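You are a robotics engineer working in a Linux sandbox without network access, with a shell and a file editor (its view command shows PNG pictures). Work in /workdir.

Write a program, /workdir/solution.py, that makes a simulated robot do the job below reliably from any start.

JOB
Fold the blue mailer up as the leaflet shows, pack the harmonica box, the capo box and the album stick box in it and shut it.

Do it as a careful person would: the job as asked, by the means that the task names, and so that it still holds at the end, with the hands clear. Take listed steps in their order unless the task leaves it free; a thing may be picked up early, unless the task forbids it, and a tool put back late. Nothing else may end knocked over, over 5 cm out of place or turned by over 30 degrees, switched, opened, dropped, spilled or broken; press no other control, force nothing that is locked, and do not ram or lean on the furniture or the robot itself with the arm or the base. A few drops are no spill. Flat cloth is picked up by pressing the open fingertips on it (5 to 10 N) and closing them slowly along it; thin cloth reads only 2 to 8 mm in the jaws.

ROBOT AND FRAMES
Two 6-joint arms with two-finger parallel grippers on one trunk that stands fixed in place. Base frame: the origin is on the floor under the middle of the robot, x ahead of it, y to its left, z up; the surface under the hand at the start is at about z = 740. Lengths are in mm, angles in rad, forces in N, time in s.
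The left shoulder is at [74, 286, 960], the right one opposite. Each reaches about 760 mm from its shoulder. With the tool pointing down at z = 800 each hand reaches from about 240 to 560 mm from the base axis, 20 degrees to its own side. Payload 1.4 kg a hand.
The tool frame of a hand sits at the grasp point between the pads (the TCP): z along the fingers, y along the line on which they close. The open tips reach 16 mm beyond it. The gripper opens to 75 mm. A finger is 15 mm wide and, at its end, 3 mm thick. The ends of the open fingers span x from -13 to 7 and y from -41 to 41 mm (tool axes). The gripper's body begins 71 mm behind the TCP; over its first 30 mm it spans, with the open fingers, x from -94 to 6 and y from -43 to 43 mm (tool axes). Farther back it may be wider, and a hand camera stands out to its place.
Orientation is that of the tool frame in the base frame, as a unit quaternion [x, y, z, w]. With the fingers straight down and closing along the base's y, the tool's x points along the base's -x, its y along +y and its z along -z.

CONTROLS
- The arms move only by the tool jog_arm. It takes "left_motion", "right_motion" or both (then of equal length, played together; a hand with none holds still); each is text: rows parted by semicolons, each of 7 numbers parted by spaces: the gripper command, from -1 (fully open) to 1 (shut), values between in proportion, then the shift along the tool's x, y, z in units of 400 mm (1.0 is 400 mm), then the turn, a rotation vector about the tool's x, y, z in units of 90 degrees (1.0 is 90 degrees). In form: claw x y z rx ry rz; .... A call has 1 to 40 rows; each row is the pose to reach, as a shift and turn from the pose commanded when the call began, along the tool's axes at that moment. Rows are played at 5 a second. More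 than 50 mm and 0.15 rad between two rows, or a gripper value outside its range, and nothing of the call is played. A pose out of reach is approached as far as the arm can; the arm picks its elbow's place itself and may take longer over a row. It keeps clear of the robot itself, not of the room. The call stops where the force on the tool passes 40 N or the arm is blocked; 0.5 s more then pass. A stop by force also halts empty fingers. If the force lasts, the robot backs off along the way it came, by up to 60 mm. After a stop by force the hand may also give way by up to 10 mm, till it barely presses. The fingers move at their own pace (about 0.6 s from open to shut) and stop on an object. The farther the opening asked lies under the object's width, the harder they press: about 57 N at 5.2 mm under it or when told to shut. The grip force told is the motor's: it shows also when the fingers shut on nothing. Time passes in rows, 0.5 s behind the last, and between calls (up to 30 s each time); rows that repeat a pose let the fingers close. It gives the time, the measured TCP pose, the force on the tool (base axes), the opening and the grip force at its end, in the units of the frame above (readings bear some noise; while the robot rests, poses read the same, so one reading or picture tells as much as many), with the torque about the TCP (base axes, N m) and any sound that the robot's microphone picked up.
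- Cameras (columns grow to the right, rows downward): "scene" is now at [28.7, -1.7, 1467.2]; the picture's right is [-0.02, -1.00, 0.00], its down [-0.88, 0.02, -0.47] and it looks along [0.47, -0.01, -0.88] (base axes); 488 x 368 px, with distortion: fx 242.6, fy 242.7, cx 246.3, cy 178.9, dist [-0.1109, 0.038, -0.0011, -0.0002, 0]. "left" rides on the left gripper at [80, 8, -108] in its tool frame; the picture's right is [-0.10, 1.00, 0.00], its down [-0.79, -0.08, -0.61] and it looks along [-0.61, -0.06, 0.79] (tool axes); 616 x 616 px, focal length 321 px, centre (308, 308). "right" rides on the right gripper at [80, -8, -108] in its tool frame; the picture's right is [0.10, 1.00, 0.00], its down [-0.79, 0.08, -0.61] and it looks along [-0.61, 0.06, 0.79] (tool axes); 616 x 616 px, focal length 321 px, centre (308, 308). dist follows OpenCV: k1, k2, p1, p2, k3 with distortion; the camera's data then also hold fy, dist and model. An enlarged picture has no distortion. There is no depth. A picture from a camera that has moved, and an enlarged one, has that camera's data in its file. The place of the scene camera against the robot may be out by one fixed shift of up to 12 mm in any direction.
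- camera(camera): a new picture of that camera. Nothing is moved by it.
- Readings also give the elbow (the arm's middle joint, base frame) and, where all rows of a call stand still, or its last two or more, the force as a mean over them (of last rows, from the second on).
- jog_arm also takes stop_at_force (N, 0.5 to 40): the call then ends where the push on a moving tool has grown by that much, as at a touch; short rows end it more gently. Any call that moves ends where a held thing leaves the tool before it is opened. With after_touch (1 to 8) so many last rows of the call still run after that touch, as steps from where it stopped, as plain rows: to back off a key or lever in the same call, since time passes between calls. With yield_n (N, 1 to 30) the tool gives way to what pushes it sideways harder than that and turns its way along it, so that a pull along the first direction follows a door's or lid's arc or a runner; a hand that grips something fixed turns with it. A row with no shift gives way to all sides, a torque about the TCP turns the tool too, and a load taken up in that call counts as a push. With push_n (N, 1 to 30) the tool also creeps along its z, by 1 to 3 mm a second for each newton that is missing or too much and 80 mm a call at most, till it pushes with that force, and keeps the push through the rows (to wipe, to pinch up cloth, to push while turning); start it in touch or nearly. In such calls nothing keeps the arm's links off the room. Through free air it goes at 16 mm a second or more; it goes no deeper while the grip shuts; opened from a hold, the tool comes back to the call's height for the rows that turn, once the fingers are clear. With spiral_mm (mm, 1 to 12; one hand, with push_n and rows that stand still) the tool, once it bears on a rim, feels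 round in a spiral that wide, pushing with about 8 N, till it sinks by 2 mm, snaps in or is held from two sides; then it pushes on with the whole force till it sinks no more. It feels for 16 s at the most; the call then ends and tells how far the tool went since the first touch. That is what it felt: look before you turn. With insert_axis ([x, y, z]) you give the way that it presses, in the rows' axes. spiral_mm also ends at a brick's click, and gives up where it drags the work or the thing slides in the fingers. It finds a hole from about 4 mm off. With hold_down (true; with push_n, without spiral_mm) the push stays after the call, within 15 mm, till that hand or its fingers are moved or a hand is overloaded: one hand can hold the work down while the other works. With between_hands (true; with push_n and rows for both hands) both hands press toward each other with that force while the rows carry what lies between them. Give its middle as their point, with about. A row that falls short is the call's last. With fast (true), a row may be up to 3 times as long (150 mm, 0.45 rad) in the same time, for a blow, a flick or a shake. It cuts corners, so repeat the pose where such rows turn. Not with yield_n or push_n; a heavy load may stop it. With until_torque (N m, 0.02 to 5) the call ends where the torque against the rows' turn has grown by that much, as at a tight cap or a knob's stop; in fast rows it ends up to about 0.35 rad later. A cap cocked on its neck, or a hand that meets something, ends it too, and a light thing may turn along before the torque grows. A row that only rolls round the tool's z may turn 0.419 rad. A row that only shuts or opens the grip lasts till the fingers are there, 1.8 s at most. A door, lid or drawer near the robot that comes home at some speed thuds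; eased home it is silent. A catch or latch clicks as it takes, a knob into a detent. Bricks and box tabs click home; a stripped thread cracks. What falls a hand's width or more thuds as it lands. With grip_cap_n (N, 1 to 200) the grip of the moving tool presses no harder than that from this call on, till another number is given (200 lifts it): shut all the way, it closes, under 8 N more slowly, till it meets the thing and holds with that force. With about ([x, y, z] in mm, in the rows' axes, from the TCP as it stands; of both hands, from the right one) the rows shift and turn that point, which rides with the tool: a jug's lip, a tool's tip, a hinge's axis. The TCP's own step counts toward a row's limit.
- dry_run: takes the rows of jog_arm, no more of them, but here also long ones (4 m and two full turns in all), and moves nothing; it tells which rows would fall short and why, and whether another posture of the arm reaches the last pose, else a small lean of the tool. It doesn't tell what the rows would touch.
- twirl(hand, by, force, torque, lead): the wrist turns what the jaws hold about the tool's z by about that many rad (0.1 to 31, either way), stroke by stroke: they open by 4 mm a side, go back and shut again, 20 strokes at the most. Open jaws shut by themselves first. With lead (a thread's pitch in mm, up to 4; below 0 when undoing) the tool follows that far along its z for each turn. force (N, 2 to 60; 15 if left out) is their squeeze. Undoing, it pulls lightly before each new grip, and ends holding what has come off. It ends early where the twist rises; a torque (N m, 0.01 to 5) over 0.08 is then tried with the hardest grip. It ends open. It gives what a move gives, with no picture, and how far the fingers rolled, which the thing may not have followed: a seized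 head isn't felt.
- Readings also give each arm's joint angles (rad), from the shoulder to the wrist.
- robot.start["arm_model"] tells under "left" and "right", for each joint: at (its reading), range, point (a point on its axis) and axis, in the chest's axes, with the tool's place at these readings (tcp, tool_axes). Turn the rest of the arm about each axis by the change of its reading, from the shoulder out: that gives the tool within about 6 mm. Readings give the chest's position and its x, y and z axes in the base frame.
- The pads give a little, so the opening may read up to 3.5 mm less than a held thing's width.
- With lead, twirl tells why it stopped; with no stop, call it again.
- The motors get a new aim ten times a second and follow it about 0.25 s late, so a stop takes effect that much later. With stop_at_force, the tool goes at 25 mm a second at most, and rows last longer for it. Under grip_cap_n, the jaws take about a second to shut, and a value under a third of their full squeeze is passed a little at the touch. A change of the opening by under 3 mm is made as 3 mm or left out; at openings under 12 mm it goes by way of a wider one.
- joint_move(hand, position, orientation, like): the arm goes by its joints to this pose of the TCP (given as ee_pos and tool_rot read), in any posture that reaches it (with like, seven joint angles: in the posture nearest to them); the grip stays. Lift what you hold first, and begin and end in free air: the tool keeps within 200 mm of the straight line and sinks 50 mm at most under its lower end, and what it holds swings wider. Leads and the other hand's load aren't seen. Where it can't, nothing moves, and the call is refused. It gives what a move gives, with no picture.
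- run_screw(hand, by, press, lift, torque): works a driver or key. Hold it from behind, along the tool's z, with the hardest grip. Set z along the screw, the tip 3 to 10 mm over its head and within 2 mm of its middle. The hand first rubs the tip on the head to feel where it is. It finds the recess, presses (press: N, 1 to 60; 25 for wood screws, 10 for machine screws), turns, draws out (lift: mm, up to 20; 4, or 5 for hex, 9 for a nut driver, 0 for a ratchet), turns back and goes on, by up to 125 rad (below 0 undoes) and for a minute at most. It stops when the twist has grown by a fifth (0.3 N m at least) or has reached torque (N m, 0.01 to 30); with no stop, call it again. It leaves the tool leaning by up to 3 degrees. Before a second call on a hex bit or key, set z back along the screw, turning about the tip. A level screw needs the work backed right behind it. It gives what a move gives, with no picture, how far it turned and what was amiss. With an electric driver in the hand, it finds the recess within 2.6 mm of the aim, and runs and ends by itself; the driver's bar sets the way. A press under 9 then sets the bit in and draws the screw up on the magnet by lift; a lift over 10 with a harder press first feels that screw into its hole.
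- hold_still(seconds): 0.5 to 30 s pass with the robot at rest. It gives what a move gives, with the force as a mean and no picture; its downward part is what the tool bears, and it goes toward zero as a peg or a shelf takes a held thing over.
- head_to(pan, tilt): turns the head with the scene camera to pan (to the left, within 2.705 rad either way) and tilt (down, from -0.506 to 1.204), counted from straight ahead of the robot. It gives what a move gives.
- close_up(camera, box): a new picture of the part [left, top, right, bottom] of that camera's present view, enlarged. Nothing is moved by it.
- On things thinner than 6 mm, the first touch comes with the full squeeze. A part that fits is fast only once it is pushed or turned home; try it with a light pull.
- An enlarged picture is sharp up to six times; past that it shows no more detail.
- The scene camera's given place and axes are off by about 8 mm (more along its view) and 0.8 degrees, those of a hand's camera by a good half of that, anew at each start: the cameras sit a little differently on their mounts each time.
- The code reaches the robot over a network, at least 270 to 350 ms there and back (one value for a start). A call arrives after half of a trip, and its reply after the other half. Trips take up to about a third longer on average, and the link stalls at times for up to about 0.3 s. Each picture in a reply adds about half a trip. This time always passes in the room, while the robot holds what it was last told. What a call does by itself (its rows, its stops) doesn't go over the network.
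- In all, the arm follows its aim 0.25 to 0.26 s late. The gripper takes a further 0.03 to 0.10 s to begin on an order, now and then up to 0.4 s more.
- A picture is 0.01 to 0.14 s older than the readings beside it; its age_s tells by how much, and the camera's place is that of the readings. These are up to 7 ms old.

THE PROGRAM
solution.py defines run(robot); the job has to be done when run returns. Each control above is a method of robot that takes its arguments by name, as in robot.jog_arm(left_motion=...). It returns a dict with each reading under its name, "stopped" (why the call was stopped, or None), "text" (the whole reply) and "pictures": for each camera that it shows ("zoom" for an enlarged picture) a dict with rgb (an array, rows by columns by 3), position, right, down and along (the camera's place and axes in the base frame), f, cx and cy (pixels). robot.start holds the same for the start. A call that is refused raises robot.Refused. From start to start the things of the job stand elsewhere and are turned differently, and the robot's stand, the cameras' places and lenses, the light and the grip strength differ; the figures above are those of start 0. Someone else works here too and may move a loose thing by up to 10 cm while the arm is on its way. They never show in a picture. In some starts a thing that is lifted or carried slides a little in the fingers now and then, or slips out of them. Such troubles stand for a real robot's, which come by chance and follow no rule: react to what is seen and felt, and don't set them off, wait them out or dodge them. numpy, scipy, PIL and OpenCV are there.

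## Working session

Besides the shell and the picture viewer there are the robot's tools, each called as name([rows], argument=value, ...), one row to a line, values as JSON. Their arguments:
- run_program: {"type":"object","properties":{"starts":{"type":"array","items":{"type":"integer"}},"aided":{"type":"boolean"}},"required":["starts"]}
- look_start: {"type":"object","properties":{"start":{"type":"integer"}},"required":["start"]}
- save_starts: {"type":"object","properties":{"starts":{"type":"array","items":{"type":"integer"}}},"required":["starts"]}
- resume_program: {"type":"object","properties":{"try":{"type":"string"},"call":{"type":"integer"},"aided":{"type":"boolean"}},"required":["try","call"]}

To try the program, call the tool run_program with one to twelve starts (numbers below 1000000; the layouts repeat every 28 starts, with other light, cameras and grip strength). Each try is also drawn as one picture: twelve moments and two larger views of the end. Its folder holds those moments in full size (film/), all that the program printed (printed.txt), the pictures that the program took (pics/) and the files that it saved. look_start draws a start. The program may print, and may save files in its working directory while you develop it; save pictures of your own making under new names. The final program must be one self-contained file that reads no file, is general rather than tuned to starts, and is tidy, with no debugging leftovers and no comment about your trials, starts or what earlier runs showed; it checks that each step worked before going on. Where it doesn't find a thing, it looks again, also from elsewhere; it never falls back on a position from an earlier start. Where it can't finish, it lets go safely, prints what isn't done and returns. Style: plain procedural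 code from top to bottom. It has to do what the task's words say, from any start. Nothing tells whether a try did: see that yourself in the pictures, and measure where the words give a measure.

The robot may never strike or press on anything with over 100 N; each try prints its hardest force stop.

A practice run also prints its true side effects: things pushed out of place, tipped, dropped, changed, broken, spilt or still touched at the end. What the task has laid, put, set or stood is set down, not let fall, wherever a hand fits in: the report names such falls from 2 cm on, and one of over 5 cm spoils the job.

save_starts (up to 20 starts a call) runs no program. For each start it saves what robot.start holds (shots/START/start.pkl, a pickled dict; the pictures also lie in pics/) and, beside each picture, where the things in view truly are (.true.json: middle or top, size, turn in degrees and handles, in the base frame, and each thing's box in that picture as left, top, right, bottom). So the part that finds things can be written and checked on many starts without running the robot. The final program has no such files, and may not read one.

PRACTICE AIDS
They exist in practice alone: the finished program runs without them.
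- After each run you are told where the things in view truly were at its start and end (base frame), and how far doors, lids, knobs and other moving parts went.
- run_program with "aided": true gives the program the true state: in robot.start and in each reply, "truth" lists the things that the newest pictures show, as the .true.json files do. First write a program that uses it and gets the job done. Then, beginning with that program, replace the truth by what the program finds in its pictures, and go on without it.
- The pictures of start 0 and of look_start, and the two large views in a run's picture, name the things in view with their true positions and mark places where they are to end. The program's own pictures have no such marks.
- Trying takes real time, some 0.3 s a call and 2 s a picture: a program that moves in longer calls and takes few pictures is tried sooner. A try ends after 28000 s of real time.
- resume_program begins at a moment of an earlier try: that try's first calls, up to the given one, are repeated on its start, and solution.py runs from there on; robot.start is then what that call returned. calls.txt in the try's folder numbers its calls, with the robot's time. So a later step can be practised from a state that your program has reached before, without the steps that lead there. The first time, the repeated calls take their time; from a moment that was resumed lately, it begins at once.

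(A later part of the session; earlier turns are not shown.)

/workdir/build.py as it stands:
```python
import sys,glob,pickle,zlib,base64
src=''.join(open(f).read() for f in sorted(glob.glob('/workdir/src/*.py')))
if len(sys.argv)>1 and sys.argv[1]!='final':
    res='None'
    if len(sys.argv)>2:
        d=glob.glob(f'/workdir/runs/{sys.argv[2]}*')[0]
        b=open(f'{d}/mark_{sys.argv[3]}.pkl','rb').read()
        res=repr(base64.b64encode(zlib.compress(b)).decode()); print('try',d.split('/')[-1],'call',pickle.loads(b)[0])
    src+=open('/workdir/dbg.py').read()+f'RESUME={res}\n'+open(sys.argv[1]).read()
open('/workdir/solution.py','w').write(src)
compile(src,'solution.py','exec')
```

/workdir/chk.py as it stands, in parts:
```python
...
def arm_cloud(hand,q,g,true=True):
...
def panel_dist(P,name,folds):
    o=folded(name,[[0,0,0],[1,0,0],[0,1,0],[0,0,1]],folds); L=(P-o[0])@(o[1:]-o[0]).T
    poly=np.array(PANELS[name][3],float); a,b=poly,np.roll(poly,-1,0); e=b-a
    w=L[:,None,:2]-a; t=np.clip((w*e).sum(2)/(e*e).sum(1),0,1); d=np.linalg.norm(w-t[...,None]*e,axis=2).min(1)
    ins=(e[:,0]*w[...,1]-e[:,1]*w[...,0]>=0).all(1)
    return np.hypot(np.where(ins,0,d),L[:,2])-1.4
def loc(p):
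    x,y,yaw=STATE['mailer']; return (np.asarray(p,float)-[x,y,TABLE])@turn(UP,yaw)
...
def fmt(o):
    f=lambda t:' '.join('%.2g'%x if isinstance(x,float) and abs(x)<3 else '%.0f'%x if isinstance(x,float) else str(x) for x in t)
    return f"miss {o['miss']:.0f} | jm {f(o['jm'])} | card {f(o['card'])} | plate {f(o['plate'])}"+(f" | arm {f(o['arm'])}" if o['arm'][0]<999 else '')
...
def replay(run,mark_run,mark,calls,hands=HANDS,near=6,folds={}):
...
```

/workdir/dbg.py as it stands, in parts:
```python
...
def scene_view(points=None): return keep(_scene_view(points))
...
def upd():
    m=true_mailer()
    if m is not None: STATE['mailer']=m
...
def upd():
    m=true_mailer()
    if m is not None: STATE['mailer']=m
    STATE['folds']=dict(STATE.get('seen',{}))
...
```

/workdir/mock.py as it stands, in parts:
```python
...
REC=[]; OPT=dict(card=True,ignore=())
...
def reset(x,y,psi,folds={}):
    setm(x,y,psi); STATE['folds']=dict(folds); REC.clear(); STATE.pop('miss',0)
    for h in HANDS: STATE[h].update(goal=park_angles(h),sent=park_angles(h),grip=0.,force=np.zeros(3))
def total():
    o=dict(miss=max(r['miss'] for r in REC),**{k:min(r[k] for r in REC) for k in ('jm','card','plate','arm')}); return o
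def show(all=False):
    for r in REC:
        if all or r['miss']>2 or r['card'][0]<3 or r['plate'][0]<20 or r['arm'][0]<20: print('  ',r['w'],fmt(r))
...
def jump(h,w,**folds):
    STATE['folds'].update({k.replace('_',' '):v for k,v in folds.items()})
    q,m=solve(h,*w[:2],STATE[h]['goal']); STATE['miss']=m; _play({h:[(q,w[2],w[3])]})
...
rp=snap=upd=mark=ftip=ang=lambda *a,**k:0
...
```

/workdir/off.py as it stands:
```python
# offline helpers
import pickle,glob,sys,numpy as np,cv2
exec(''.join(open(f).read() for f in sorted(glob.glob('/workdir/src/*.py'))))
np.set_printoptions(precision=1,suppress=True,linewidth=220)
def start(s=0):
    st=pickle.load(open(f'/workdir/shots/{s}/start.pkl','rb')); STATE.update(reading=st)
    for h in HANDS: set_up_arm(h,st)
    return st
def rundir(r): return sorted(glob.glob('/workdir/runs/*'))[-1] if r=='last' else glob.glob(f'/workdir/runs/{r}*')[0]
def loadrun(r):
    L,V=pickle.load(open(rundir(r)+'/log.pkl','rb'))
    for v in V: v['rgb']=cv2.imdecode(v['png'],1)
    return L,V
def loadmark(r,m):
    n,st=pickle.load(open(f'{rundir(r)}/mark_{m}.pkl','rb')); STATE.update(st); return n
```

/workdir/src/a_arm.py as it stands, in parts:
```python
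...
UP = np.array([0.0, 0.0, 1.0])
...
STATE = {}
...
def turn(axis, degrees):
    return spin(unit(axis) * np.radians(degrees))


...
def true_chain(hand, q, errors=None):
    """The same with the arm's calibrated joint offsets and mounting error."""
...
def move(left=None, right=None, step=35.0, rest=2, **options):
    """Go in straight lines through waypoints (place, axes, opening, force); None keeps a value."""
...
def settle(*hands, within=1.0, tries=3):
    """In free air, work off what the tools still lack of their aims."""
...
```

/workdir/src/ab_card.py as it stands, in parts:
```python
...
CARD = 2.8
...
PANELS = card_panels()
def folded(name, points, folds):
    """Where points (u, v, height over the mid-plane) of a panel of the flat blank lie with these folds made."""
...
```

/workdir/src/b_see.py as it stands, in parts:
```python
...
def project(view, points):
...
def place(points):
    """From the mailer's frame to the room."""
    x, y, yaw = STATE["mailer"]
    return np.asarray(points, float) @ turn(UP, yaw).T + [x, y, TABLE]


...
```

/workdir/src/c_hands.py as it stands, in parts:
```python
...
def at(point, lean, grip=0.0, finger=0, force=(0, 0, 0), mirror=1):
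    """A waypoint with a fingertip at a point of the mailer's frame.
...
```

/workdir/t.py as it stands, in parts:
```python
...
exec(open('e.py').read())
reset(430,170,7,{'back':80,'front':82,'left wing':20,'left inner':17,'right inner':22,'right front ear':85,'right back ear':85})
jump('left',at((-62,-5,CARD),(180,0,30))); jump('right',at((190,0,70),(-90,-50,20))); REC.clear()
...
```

resume_program(try="036_start0", call=242, aided=true)

```text
start 0: the program ran to its end; ended at 663 s after 59 calls; force stops 0; side effects: none; picture: runs/044_start0/film.png
truly, at the start (base frame, mm): blue mailer middle [405.0, 129.0, 741.0], turned -77.0 degrees; harmonica box middle [435.0, -346.0, 756.0], turned 162.0 degrees; blue mailer inside top [409.0, 130.0, 743.0], turned -77.0 degrees; capo box middle [457.0, -277.0, 756.0], turned 162.0 degrees; album stick box middle [479.0, -209.0, 756.0], turned 162.0 degrees; blue mailer front wall middle [312.0, 107.0, 741.0], turned to 0.0 degrees (shut 90.0, open 0.0); blue mailer right front ear middle [342.0, -15.0, 741.0], turned to -0.0 degrees (shut 90.0, open 0.0); order board middle [457.0, -277.0, 744.0], turned 162.0 degrees; blue mailer right inner wall middle [455.0, -84.0, 741.0], turned to 0.0 degrees (shut 90.0, open 0.0); blue mailer right wall top middle [446.0, -46.0, 741.0], turned to 0.0 degrees (shut 90.0, open 0.0); blue mailer left front ear middle [284.0, 231.0, 741.0], turned to -0.0 degrees (shut 90.0, open 0.0); blue mailer right outer wall middle [437.0, -7.0, 741.0], turned to -0.0 degrees (shut 90.0, open 0.0); blue mailer left outer wall middle [373.0, 265.0, 741.0], turned to -0.0 degrees (shut 90.0, open 0.0); blue mailer back wall middle [498.0, 151.0, 741.0], turned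 to -0.0 degrees (shut 90.0, open 0.0); blue mailer right back ear middle [525.0, 28.0, 741.0], turned to 0.0 degrees (shut 90.0, open 0.0); blue mailer left wall top middle [364.0, 304.0, 741.0], turned to 0.0 degrees (shut 90.0, open 0.0)
truly, at the end (base frame, mm): blue mailer middle [437.0, 164.0, 741.0], turned -88.0 degrees; harmonica box middle [435.0, -346.0, 756.0], turned 162.0 degrees; blue mailer inside top [441.0, 164.0, 743.0], turned -88.0 degrees; capo box middle [457.0, -277.0, 756.0], turned 162.0 degrees; album stick box middle [479.0, -209.0, 756.0], turned 162.0 degrees; blue mailer left outer wall middle [431.0, 304.0, 742.0], turned to 0.4 degrees (shut 90.0, open 0.0); blue mailer left front ear middle [368.0, 288.0, 776.0], turned to -0.7 degrees (shut 90.0, open 0.0); blue mailer right wall top middle [443.0, 16.0, 803.0], turned to 39.3 degrees (shut 90.0, open 0.0); blue mailer right inner wall middle [442.0, 51.0, 816.0], turned to 72.1 degrees (shut 90.0, open 0.0); blue mailer front wall middle [374.0, 161.0, 778.0], turned to 83.5 degrees (shut 90.0, open 0.0); blue mailer left back ear middle [497.0, 293.0, 776.0], turned to -0.7 degrees (shut 90.0, open 0.0); blue mailer right lid wing middle [515.0, 49.0, 871.0], turned to 17.8 degrees (shut 90.0, open 0.0); blue mailer left wall top middle [430.0, 344.0, 742.0], turned to -1.1 degrees (shut 90.0, open 0.0); blue mailer back wall middle [502.0, 167.0, 778.0], turned to 80.6 degrees (shut 90.0, open 0.0); blue mailer right outer wall middle [442.0, 38.0, 770.0], turned to 52.0 degrees (shut 90.0, open 0.0); blue mailer right front ear middle [404.0, 61.0, 779.0], turned to 85.9 degrees (shut 90.0, open 0.0)
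truly, parts that move: blue mailer front wall turns from 90 (shut) to 0 (open) degrees: 0 at the start, 0 to 95.1 on the way, 83.5 at the end; blue mailer right front ear turns from 90 (shut) to 0 (open) degrees: -0 at the start, -0.7 to 145.7 on the way, 85.9 at the end; blue mailer right inner wall turns from 90 (shut) to 0 (open) degrees: 0 at the start, 0 to 124.2 on the way, 72.1 at the end; blue mailer right wall top turns from 90 (shut) to 0 (open) degrees: 0 at the start, 0 to 69.8 on the way, 39.3 at the end; blue mailer left front ear turns from 90 (shut) to 0 (open) degrees: -0 at the start, -0.7 to -0 on the way, -0.7 at the end; blue mailer right outer wall turns from 90 (shut) to 0 (open) degrees: -0 at the start, -0 to 91.9 on the way, 52 at the end; blue mailer left outer wall turns from 90 (shut) to 0 (open) degrees: -0 at the start, -0 to 0.4 on the way, 0.4 at the end; blue mailer back wall turns from 90 (shut) to 0 (open) degrees: -0 at the start, -0 to 82.5 on the way, 80.6 at the end
```

```bash
cd /workdir && cat $(ls -d runs/* | tail -1)/out.txt | sed 's/ liw=17//; s/ llw=20//'
```

```text
[244] behind r tip [134.6 122.  122.2] err [-3.4 -3.7  0.5] F [ 1 -4  1] op 0  | bw=74 fw=80 llw=26 rbe=84
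[245]     r tip [141  98 127] lack [-3  1  5] ff [-0.  -0.2  0. ] op 0 bw=76 fw=80 l=0 rlw=8
[246]     r tip [143  84 133] lack [-5 -3  4] ff [-0.3 -0.3  0.4] op 0 bw=77 fw=80 l=0 rlw=17
[247]     r tip [138  66 138] lack [ 0 -2  1] ff [-1.  -0.7  0.7] op 0 bw=77 fw=80 l=-0 rlw=33
[248]     r tip [138  62 140] lack [ 0 -3 -1] ff [-0.8 -1.1  0.9] op 0 bw=77 fw=80 rlw=35
[250] eased r tip [135.5  93.4 134.4] err [-2.5 -1.2  0.1] F [ 0 -3  0] op 0  | bw=77 fw=80 llw=19 rbe=84 rlw=18
[251] off r tip [196.2  48.9 142.4] err [1.2 1.9 4. ] F [0 2 0] op 0  | bw=76 fw=80 rbe=84 riw=22 rlw=18
[252] front r tip [ 56.7 -97.2  52.3] err [ 1.7 -2.2 -5.7] F [0 0 0] op 0  | bw=76 fw=80 rbe=84 rfe=86
[253]     r tip [ 53 -71  59] lack [ 2 -1 -1] ff [-0.   0.5  0. ] op 0 bw=76 fw=88
[254]     r tip [ 53 -65  59] lack [ 2  1 -1] ff [0.2 1.4 0.1] op 0 bw=76 fw=92
[255]     r tip [ 54 -65  59] lack [ 1  2 -1] ff [0.4 1.4 0. ] op 0 bw=76 fw=92
[258] off r tip [202.  -60.4 107.3] err [ 2.  -0.4 -2.7] F [ 1 -2  0] op 0  | bw=76 fw=84 rfe=86 riw=22
[258] MARK nudged
[265] up r tip [ 48.1  -7.8 142.9] err [-1.8  0.2  0.4] F [ 2 -2  0] op 40  | bw=76 fw=84 rfe=90 riw=37 rlw=18 rwt=8
[267] outside r tip [199.   10.6  80.2] err [ 0.4 -1.4 -5.1] F [ 0 -2  0] op 55  | bw=76 fw=84 rbe=84 riw=22 rlw=18 row=49
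[267] MARK rup
[269]     r tip [83 14 86] lack [ 1 -2 -6] ff [-1.5  0.  -1. ] op 58 bw=76 fw=84 rbe=95 rfe=102 riw=46 row=91 rwt=12
[270]     r tip [78 14 77] lack [ 3 -2 -6] ff [-1.8  0.2 -1.7] op 58 bw=76 fw=84 rbe=97 rfe=107 riw=61 row=92 rwt=15
[271]     r tip [78 15 64] lack [ 2 -3 -4] ff [-1.9  0.5 -2.3] op 58 bw=76 fw=83 rbe=96 rfe=103 riw=80 row=92 rwt=15
[272]     r tip [79 13 51] lack [ 1 -1 -1] ff [-1.8  0.4 -2.7] op 58 bw=76 fw=83 rbe=94 rfe=98 riw=96 row=91 rwt=15
[273]     r tip [80 13 42] lack [ 0 -1  0] ff [-1.7  0.1 -2.5] op 54 bw=76 fw=83 rbe=91 rfe=92 riw=110 row=91 rwt=14
[273] MARK rhalf
[274] 44 r tip [85.3 14.6 38.1] err [0.9 2.6 1.2] F [ 2 -2  1] op 44  | bw=76 fw=83 rbe=90 rfe=90 riw=123 rlw=18 row=90 rwt=11
[275]   >> stopped in row 5 (right hand): the held thing left the tool; the commanded pose is now the measured one
[275]   >> STOP stopped in row 5 (right hand): the held thing left the tool; the commanded pose is now the measured one
[277] 34 r tip [89.6 15.  36.2] err [1.  3.  3.6] F [ 2 -2  2] op 33  | bw=77 fw=83 rbe=90 rfe=90 riw=123 row=90 rwt=24
[278]   >> stopped in row 5 (right hand): the held thing left the tool; the commanded pose is now the measured one
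[278]   >> STOP stopped in row 5 (right hand): the held thing left the tool; the commanded pose is now the measured one
[280] 27 r tip [90.5 16.4 35.4] err [-1.3  4.4  6.6] F [ 1 -1  5] op 26  | bw=78 fw=83 rbe=90 rfe=90 riw=122 rlw=18 row=90 rwt=32
[281]   >> stopped in row 5 (right hand): the held thing left the tool; the commanded pose is now the measured one
[281]   >> STOP stopped in row 5 (right hand): the held thing left the tool; the commanded pose is now the measured one
[282]   >> stopped (right hand): the held thing left the tool; the commanded pose is now the measured one
[282]   >> STOP stopped (right hand): the held thing left the tool; the commanded pose is now the measured one
[283]   >> stopped in row 5 (right hand): the held thing left the tool; the commanded pose is now the measured one
[283]   >> STOP stopped in row 5 (right hand): the held thing left the tool; the commanded pose is now the measured one
[284] 19 r tip [90.5 22.3 36.9] err [0. 0. 0.] F [0 1 1] op 19  | bw=80 fw=83 rbe=90 rfe=90 riw=123 rlw=18 row=90 rwt=41 | off [-5  6  0] tilt 0
[285]   >> stopped in row 4 (right hand): the held thing left the tool; the commanded pose is now the measured one
[285]   >> STOP stopped in row 4 (right hand): the held thing left the tool; the commanded pose is now the measured one
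[287] 14 r tip [93.4 22.  35.7] err [-4.7 10.  13.6] F [ 2 -2  3] op 13  | bw=81 fw=84 rbe=90 rfe=90 riw=122 rlw=18 row=90 rwt=51 | off [-5  8  0] tilt 0
[288]   >> stopped in row 8 (right hand): the held thing left the tool; the commanded pose is now the measured one
[288]   >> STOP stopped in row 8 (right hand): the held thing left the tool; the commanded pose is now the measured one
[290] 6 r tip [95.1 21.9 24.6] err [-3.4  9.9  7.6] F [-2  3  4] op 13  | bw=81 fw=84 rbe=90 rfe=90 riw=121 rlw=18 row=90 rwt=54 | off [-3  7  0] tilt 0
[291] 15 r tip [98.9 23.3 23. ] err [ 0.4 11.3  7. ] F [ 0 -1 14] op 12  | bw=81 fw=84 rbe=90 rfe=90 riw=120 rlw=18 row=90 rwt=55 | off [-3  7  0] tilt 0
[292] 24 r tip [100.4  23.9  21.7] err [ 1.9 11.9  6.2] F [ 1 -7 27] op 12  | bw=82 fw=84 rbe=90 rfe=90 riw=111 rlw=18 row=90 rwt=65 | off [-3  7  0] tilt 0
[293] wait r tip [100.1  23.6  21.1] err [ 1.6 11.6  5.6] F [ 1 -6 26] op 12  | bw=82 fw=84 rbe=90 rfe=90 riw=107 rlw=18 row=90 rwt=70 | off [-3  7  0] tilt 0
[294] wait r tip [100.1  23.6  21.1] err [ 1.6 11.6  5.6] F [ 1 -6 26] op 12  | bw=82 fw=84 rbe=90 rfe=90 riw=107 rlw=18 row=90 rwt=70 | off [-3  7  0] tilt 0
[295] shut r tip [100.1  23.6  21.1] err [ 1.6 11.6  5.6] F [ 2 -6 27] op 12  | bw=82 fw=84 rbe=90 rfe=90 riw=107 rlw=18 row=90 rwt=69 | off [-3  7  0] tilt 0
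[296] shut r tip [101.5  24.3  21.1] err [ 3.  12.3  5.6] F [ 1 -5 27] op 8  | bw=82 fw=84 rbe=90 rfe=90 riw=112 rlw=18 row=90 rwt=68 | off [-4  8 -1] tilt 0
[296] MARK pressed
[297] open r tip [95.8 15.  24.8] err [-1.2  3.   2.8] F [ 0  0 -2] op 16  | bw=82 fw=84 rbe=90 rfe=90 riw=107 rlw=18 row=90 rwt=67 | off [-1  5 -3] tilt 0
[298] open r tip [94.8 16.1 37.4] err [-3.7  4.1  7.4] F [-2  2 -1] op 45  | bw=82 fw=84 rbe=89 rfe=89 riw=94 rlw=18 row=88 rwt=52 | off [ 4  6 -3] tilt 0
[300] away r tip [190.2  -6.9 114.5] err [1.2 1.1 4.5] F [ 0  0 -1] op 60  | bw=81 fw=84 rfe=86 riw=72 rlw=18 row=52 rwt=39 | off [ 7  6 -4] tilt 0
[301] MARK side
```

```bash
cd /workdir && cat > t2.py <<'E'
from chk import *
start(0)
replay('044','036','ears',[244,247,251,273],hands=('left',),near=12,folds={'left wing':20})
E
python3 t2.py; ls runs/044_start0/film
```

```text
244 {'left wing': 26.4, 'right inner': 21.8, 'front': 80.4, 'back': 74.3, 'right back ear': 84.0, 'right front ear': 85.8, 'left inner': 17.0}
   left tips [array([-64.2,  -6.6,   1.8]), array([-64.2,  -8.6,   1.8])] z [ 49.  -1. -87.] lag [ 4. 95. 51.  4. 82.  4.]
       floor -1.0 tip [-64.2  -5.4   1.8] tool [ 1.   2.2 16. ]
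       left front ear 11.4 body [-107.6  -57.3   67.2] tool [  7. -50. -62.]
   arms (np.float64(165.5377089422094), np.str_('body'), np.str_('tip'))
247 {'left wing': 14.2, 'right inner': 21.8, 'front': 80.4, 'back': 77.2, 'right back ear': 84.0, 'right front ear': 85.8, 'right wing': 32.6, 'left inner': 17.0}
   left tips [array([-64. ,  -6.2,   1.9]), array([-64. ,  -8.2,   1.9])] z [ 49.  -0. -87.] lag [ 4. 95. 51.  6. 83.  4.]
       floor -0.9 tip [-64.   -5.    1.9] tool [ 1.   2.2 16. ]
       left front ear 11.7 body [-107.4  -56.9   67.1] tool [  7. -50. -62.]
   arms (np.float64(154.57821409430014), np.str_('body'), np.str_('tip'))
251 {'left wing': 19.6, 'right inner': 21.8, 'front': 80.4, 'back': 76.5, 'right back ear': 84.0, 'right front ear': 85.8, 'right wing': 17.9, 'left inner': 17.0}
   left tips [array([-64. ,  -6.3,   1.9]), array([-64. ,  -8.3,   1.9])] z [ 49.  -0. -87.] lag [ 4. 96. 49.  8. 83.  4.]
       floor -1.0 tip [-64.   -5.1   1.8] tool [ 1.   2.2 16. ]
       left front ear 11.5 body [-107.4  -57.1   67.1] tool [  7. -50. -62.]
   arms (np.float64(211.68377704051886), np.str_('body'), np.str_('tip'))
273 {'left wing': 19.8, 'right inner': 109.5, 'right top': 13.7, 'front': 83.4, 'back': 76.3, 'right outer': 90.6, 'right back ear': 91.1, 'right front ear': 92.5, 'right wing': 17.9, 'left inner': 17.1}
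   left tips [array([-63.6,  -6. ,   2.3]), array([-63.5,  -8. ,   2.3])] z [ 50.  -0. -87.] lag [ 4. 95. 53.  4. 85.  2.]
       floor -0.5 tip [-63.6  -4.8   2.3] tool [ 1.   2.2 16. ]
       front 9.1 body [-99.4 -56.6  71.9] tool [ -1.8 -50.  -62. ]
       left front ear 8.6 body [-107.   -56.7   67.6] tool [  7. -50. -62.]
   arms (np.float64(70.14108753278325), np.str_('body'), np.str_('fing'))
00_436s.png
01_461s.png
02_461s.png
03_485s.png
04_513s.png
05_543s.png
06_543s.png
07_573s.png
08_605s.png
09_642s.png
10_642s.png
11_663s.png
```

View /workdir/runs/044_start0/film.png

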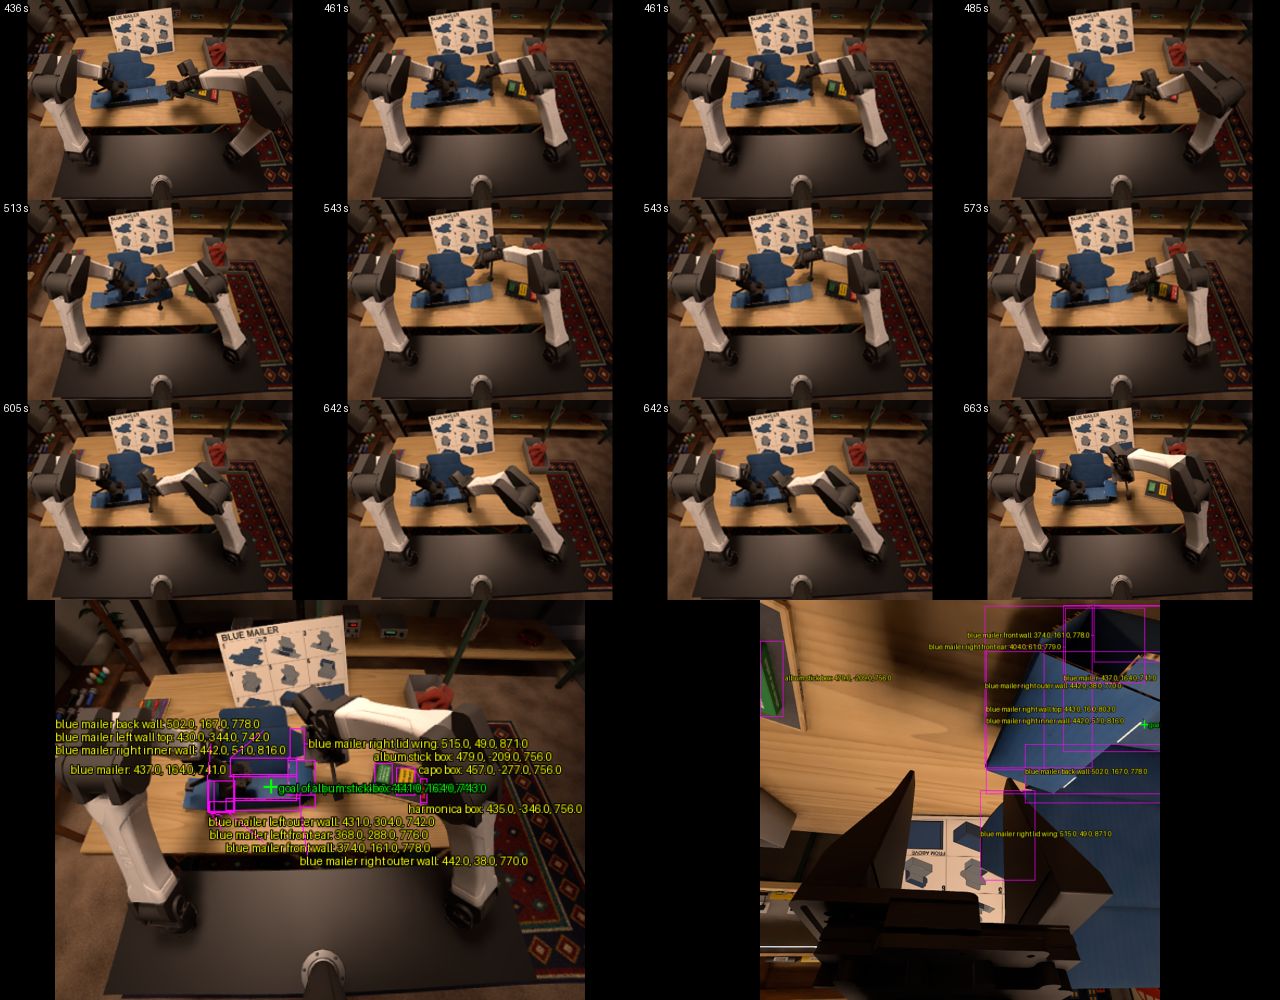

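```bash
cd /workdir && python3 - <<'E'
from PIL import Image
import glob
a=Image.open('runs/044_start0/film/05_543s.png'); print(a.size)
w,h=a.size
c=a.crop((int(w*.17),int(h*.2),int(w*.55),int(h*.6))).resize((900,720),Image.LANCZOS)
import numpy as np
x=(np.clip(np.array(c)/255.,0,1)**0.6*255).astype('uint8'); Image.fromarray(x).save('tmp/m.png')
E
```

```text
(640, 400)
```

View /workdir/tmp/m.png

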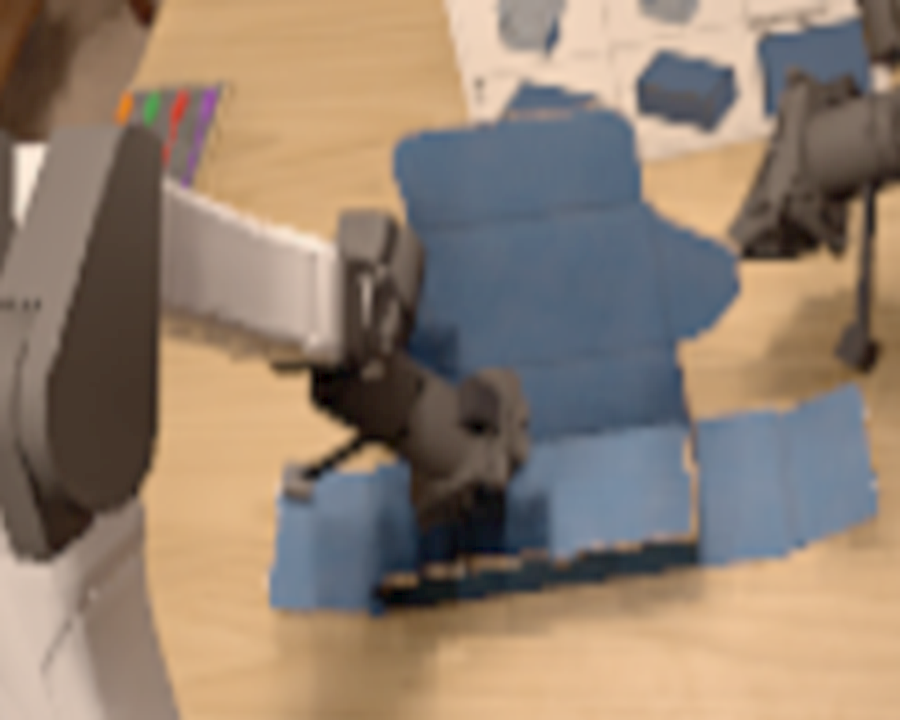

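```bash
cd /workdir && cat > t2.py <<'E'
from chk import *
start(0)
L,V=loadrun('044'); loadmark('036','ears')
for n,name,a,tr,m in L:
    if n==247:
        STATE['mailer']=m
        q=a['left'][0]; p,R,J,A=true_chain('left',q)
        print('q',q.round(2)*100); print('J',loc(J)); print('A',(A@turn(UP,m[2])).round(2)*100); print('w',loc(p+R@[-44.1,0,-166.3]))
        c=arm_cloud('left',q,0); P=loc(c[0]); folds={'left wing':14.2,'back':77.2}
        for nme in ('left wing','lid','flap'):
            d=panel_dist(P,nme,folds)-c[1]
            for t in set(c[2]):
                i=np.where(c[2]==t)[0]; j=i[d[i].argmin()]
                if d[j]<45: print(nme,t,round(d[j]),P[j])
        print(folded('left wing',np.c_[np.array(PANELS['left wing'][3]),np.zeros(8)],folds))
E
python3 t2.py
```

```text
q [   4.   60.  201.   43.  104. -138.]
J [[-170.4 -350.6  178.8]
 [-167.1 -331.   219.8]
 [-143.4 -184.7  438.3]
 [-115.9  -12.2  256.4]
 [-108.6   32.9  186. ]
 [ -97.5   -6.1  151.9]]
A [[  -0.    0. -100.]
 [ -99.   16.    0.]
 [ -99.   16.    0.]
 [ -99.   16.    0.]
 [  16.   98.    9.]
 [ -49.    0.   87.]]
w [-114.9   -6.   182.6]
left wing body 26 [-124.4   43.2   95. ]
lid body 31 [-92.9  43.3  74.9]
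[[ -92.1   98.7  176.3]
 [-153.1   78.7  157.6]
 [-153.1   71.1  124.4]
 [-144.    70.   109.2]
 [-134.6   69.8   97.6]
 [-124.8   70.3   88.6]
 [-109.5   72.2   79.2]
 [ -92.1   75.5   74. ]]
```

```bash
cd /workdir && cp e.py old/e_side044.py
cat > e.py <<'E'
def experiment():
    upd()
    move(right=[at((150,0,130),(-90,-50,20)),at((90,0,170),(-90,-85,15))]); settle('right'); rp('right'); hand_view('right')
    move(right=[at((90,30,170),(-20,-5,75)),]) if 0 else 0
    scene_view(place([[-220,-60,150],[0,100,150],[-110,0,300]]))
    move(right=[at((110,40,250),(-90,-80,5))]); settle('right'); rp('right'); hand_view('right')
E
python3 t.py 2>/dev/null | tail -1; cat > t.py <<'E'
from mock import *
import mock
hand_view=scene_view=lambda *a:0
exec(open('e.py').read())
reset(430,170,7,{'back':80,'front':82,'left wing':20,'left inner':17,'right inner':22,'right front ear':85,'right back ear':85})
jump('left',at((-62,-5,CARD),(180,0,30))); jump('right',at((190,0,70),(-90,-50,20))); REC.clear()
experiment(); show(True); print(fmt(total()))
E
python3 t.py; python3 build.py e.py 036 ears
```

```text
   experiment:3 miss 0 | jm 0.54 4 | card 36 fing right wing | plate 146 cam | arm 114 body tip
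   experiment:6 miss 0 | jm 0.35 5 | card 38 fing right wing | plate 182 cam | arm 133 body tip
miss 0 | jm 0.35 5 | card 36 fing right wing | plate 146 cam | arm 114 body tip
try 036_start0 call 242
```

```bash
cd /workdir && sed -i 's/at((90,0,170),(-90,-85,15))/at((70,30,170),(-90,-85,5))/; s/at((110,40,250),(-90,-80,5))/at((90,20,250),(-90,-65,12))/' e.py && python3 t.py && python3 build.py e.py 036 ears
```

```text
   experiment:3 miss 0 | jm 0.39 5 | card -0.64 fing right wing | plate 146 cam | arm 98 body tip
   experiment:6 miss 0 | jm 0.45 5 | card 11 body right wing | plate 204 cam | arm 112 body tip
miss 0 | jm 0.39 5 | card -0.64 fing right wing | plate 146 cam | arm 98 body tip
try 036_start0 call 242
```

resume_program(try="036_start0", call=242, aided=true)

```text
start 0: the program ran to its end; ended at 541 s after 12 calls; force stops 0; side effects: band mailer is still touched; picture: runs/045_start0/film.png
truly, at the start (base frame, mm): blue mailer middle [405.0, 129.0, 741.0], turned -77.0 degrees; harmonica box middle [435.0, -346.0, 756.0], turned 162.0 degrees; blue mailer inside top [409.0, 130.0, 743.0], turned -77.0 degrees; capo box middle [457.0, -277.0, 756.0], turned 162.0 degrees; album stick box middle [479.0, -209.0, 756.0], turned 162.0 degrees; blue mailer front wall middle [312.0, 107.0, 741.0], turned to 0.0 degrees (shut 90.0, open 0.0); blue mailer right front ear middle [342.0, -15.0, 741.0], turned to -0.0 degrees (shut 90.0, open 0.0); order board middle [457.0, -277.0, 744.0], turned 162.0 degrees; blue mailer right inner wall middle [455.0, -84.0, 741.0], turned to 0.0 degrees (shut 90.0, open 0.0); blue mailer right wall top middle [446.0, -46.0, 741.0], turned to 0.0 degrees (shut 90.0, open 0.0); blue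 mailer left front ear middle [284.0, 231.0, 741.0], turned to -0.0 degrees (shut 90.0, open 0.0); blue mailer right outer wall middle [437.0, -7.0, 741.0], turned to -0.0 degrees (shut 90.0, open 0.0); blue mailer left outer wall middle [373.0, 265.0, 741.0], turned to -0.0 degrees (shut 90.0, open 0.0); blue mailer back wall middle [498.0, 151.0, 741.0], turned to -0.0 degrees (shut 90.0, open 0.0); blue mailer right back ear middle [525.0, 28.0, 741.0], turned to 0.0 degrees (shut 90.0, open 0.0); blue mailer left wall top middle [364.0, 304.0, 741.0], turned to 0.0 degrees (shut 90.0, open 0.0)
truly, at the end (base frame, mm): blue mailer middle [433.0, 171.0, 741.0], turned -82.0 degrees; harmonica box middle [435.0, -346.0, 756.0], turned 162.0 degrees; blue mailer inside top [436.0, 172.0, 743.0], turned -82.0 degrees; capo box middle [457.0, -277.0, 756.0], turned 162.0 degrees; album stick box middle [479.0, -209.0, 756.0], turned 162.0 degrees; blue mailer left outer wall middle [413.0, 310.0, 742.0], turned to 0.1 degrees (shut 90.0, open 0.0); blue mailer left front ear middle [350.0, 287.0, 776.0], turned to -0.7 degrees (shut 90.0, open 0.0); blue mailer front wall middle [368.0, 162.0, 777.0], turned to 80.4 degrees (shut 90.0, open 0.0); blue mailer left back ear middle [484.0, 306.0, 775.0], turned to -0.7 degrees (shut 90.0, open 0.0); blue mailer back wall middle [502.0, 181.0, 776.0], turned to 71.6 degrees (shut 90.0, open 0.0); blue mailer left wall top middle [407.0, 349.0, 742.0], turned to -1.1 degrees (shut 90.0, open 0.0); blue mailer left inner wall middle [401.0, 387.0, 751.0], turned to 17.0 degrees (shut 90.0, open 0.0); blue mailer left lid wing middle [504.0, 299.0, 869.0], turned to 26.4 degrees (shut 90.0, open 0.0); blue mailer right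 lid wing middle [548.0, 67.0, 865.0], turned to 1.4 degrees (shut 90.0, open 0.0); blue mailer lid middle [532.0, 186.0, 865.0], turned to 0.1 degrees (shut 90.0, open 0.0); blue mailer tuck flap middle [560.0, 190.0, 951.0], turned to 0.0 degrees (shut 90.0, open 0.0)
truly, parts that move: blue mailer front wall turns from 90 (shut) to 0 (open) degrees: 0 at the start, 0 to 80.4 on the way, 80.4 at the end; blue mailer right front ear turns from 90 (shut) to 0 (open) degrees: -0 at the start, -0 to 85.8 on the way, 85.7 at the end; blue mailer right inner wall turns from 90 (shut) to 0 (open) degrees: 0 at the start, 0 to 21.8 on the way, 21.8 at the end; blue mailer right wall top turns from 90 (shut) to 0 (open) degrees: 0 at the start, 0 to 1 on the way, 1 at the end; blue mailer left front ear turns from 90 (shut) to 0 (open) degrees: -0 at the start, -0.7 to -0 on the way, -0.7 at the end; blue mailer right outer wall turns from 90 (shut) to 0 (open) degrees: -0 at the start, -0 to -0 on the way, -0 at the end; blue mailer left outer wall turns from 90 (shut) to 0 (open) degrees: -0 at the start, -0 to 0.1 on the way, 0.1 at the end; blue mailer back wall turns from 90 (shut) to 0 (open) degrees: -0 at the start, -0 to 73.5 on the way, 71.6 at the end
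```

```bash
cd /workdir && cat off.py && cat > t2.py <<'E'
from chk import *
start(0)
L,V=loadrun('045'); loadmark('036','ears')
q=L[-1][2]['left'][0]
c=arm_cloud('left',q,0); ims=[]
for v in V:
    im=cv2.imdecode(v['png'],1); im=(255*(im/255.)**0.5).astype('uint8')
    if im.shape[0]<600: 
        s=616/im.shape[0]; im=cv2.resize(im,None,fx=s,fy=s)[:616]
    else: s=1
    for P,r,t in zip(*c):
        if r>0 and t in ('j5','j4','mot'):
            px=project(v,P)[0]*s; d=(P-v['at'])@v['axes'][:,2]
            cv2.circle(im,tuple(int(x) for x in px),int(r*v['f']*s/d),{'j5':(255,0,0),'j4':(0,255,0),'mot':(255,255,0)}[t],1)
    ims.append(im)
cv2.imwrite('tmp/m.png',np.hstack([ims[0],ims[2]])[...,::-1]); cv2.imwrite('tmp/m2.png',ims[1][...,::-1])
E
python3 t2.py
```

```text
# offline helpers
import pickle,glob,sys,numpy as np,cv2
exec(''.join(open(f).read() for f in sorted(glob.glob('/workdir/src/*.py'))))
np.set_printoptions(precision=1,suppress=True,linewidth=220)
def start(s=0):
    st=pickle.load(open(f'/workdir/shots/{s}/start.pkl','rb')); STATE.update(reading=st)
    for h in HANDS: set_up_arm(h,st)
    return st
def rundir(r): return sorted(glob.glob('/workdir/runs/*'))[-1] if r=='last' else glob.glob(f'/workdir/runs/{r}*')[0]
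def loadrun(r):
    L,V=pickle.load(open(rundir(r)+'/log.pkl','rb'))
    for v in V: v['rgb']=cv2.imdecode(v['png'],1)
    return L,V
def loadmark(r,m):
    n,st=pickle.load(open(f'{rundir(r)}/mark_{m}.pkl','rb')); STATE.update(st); return n
```

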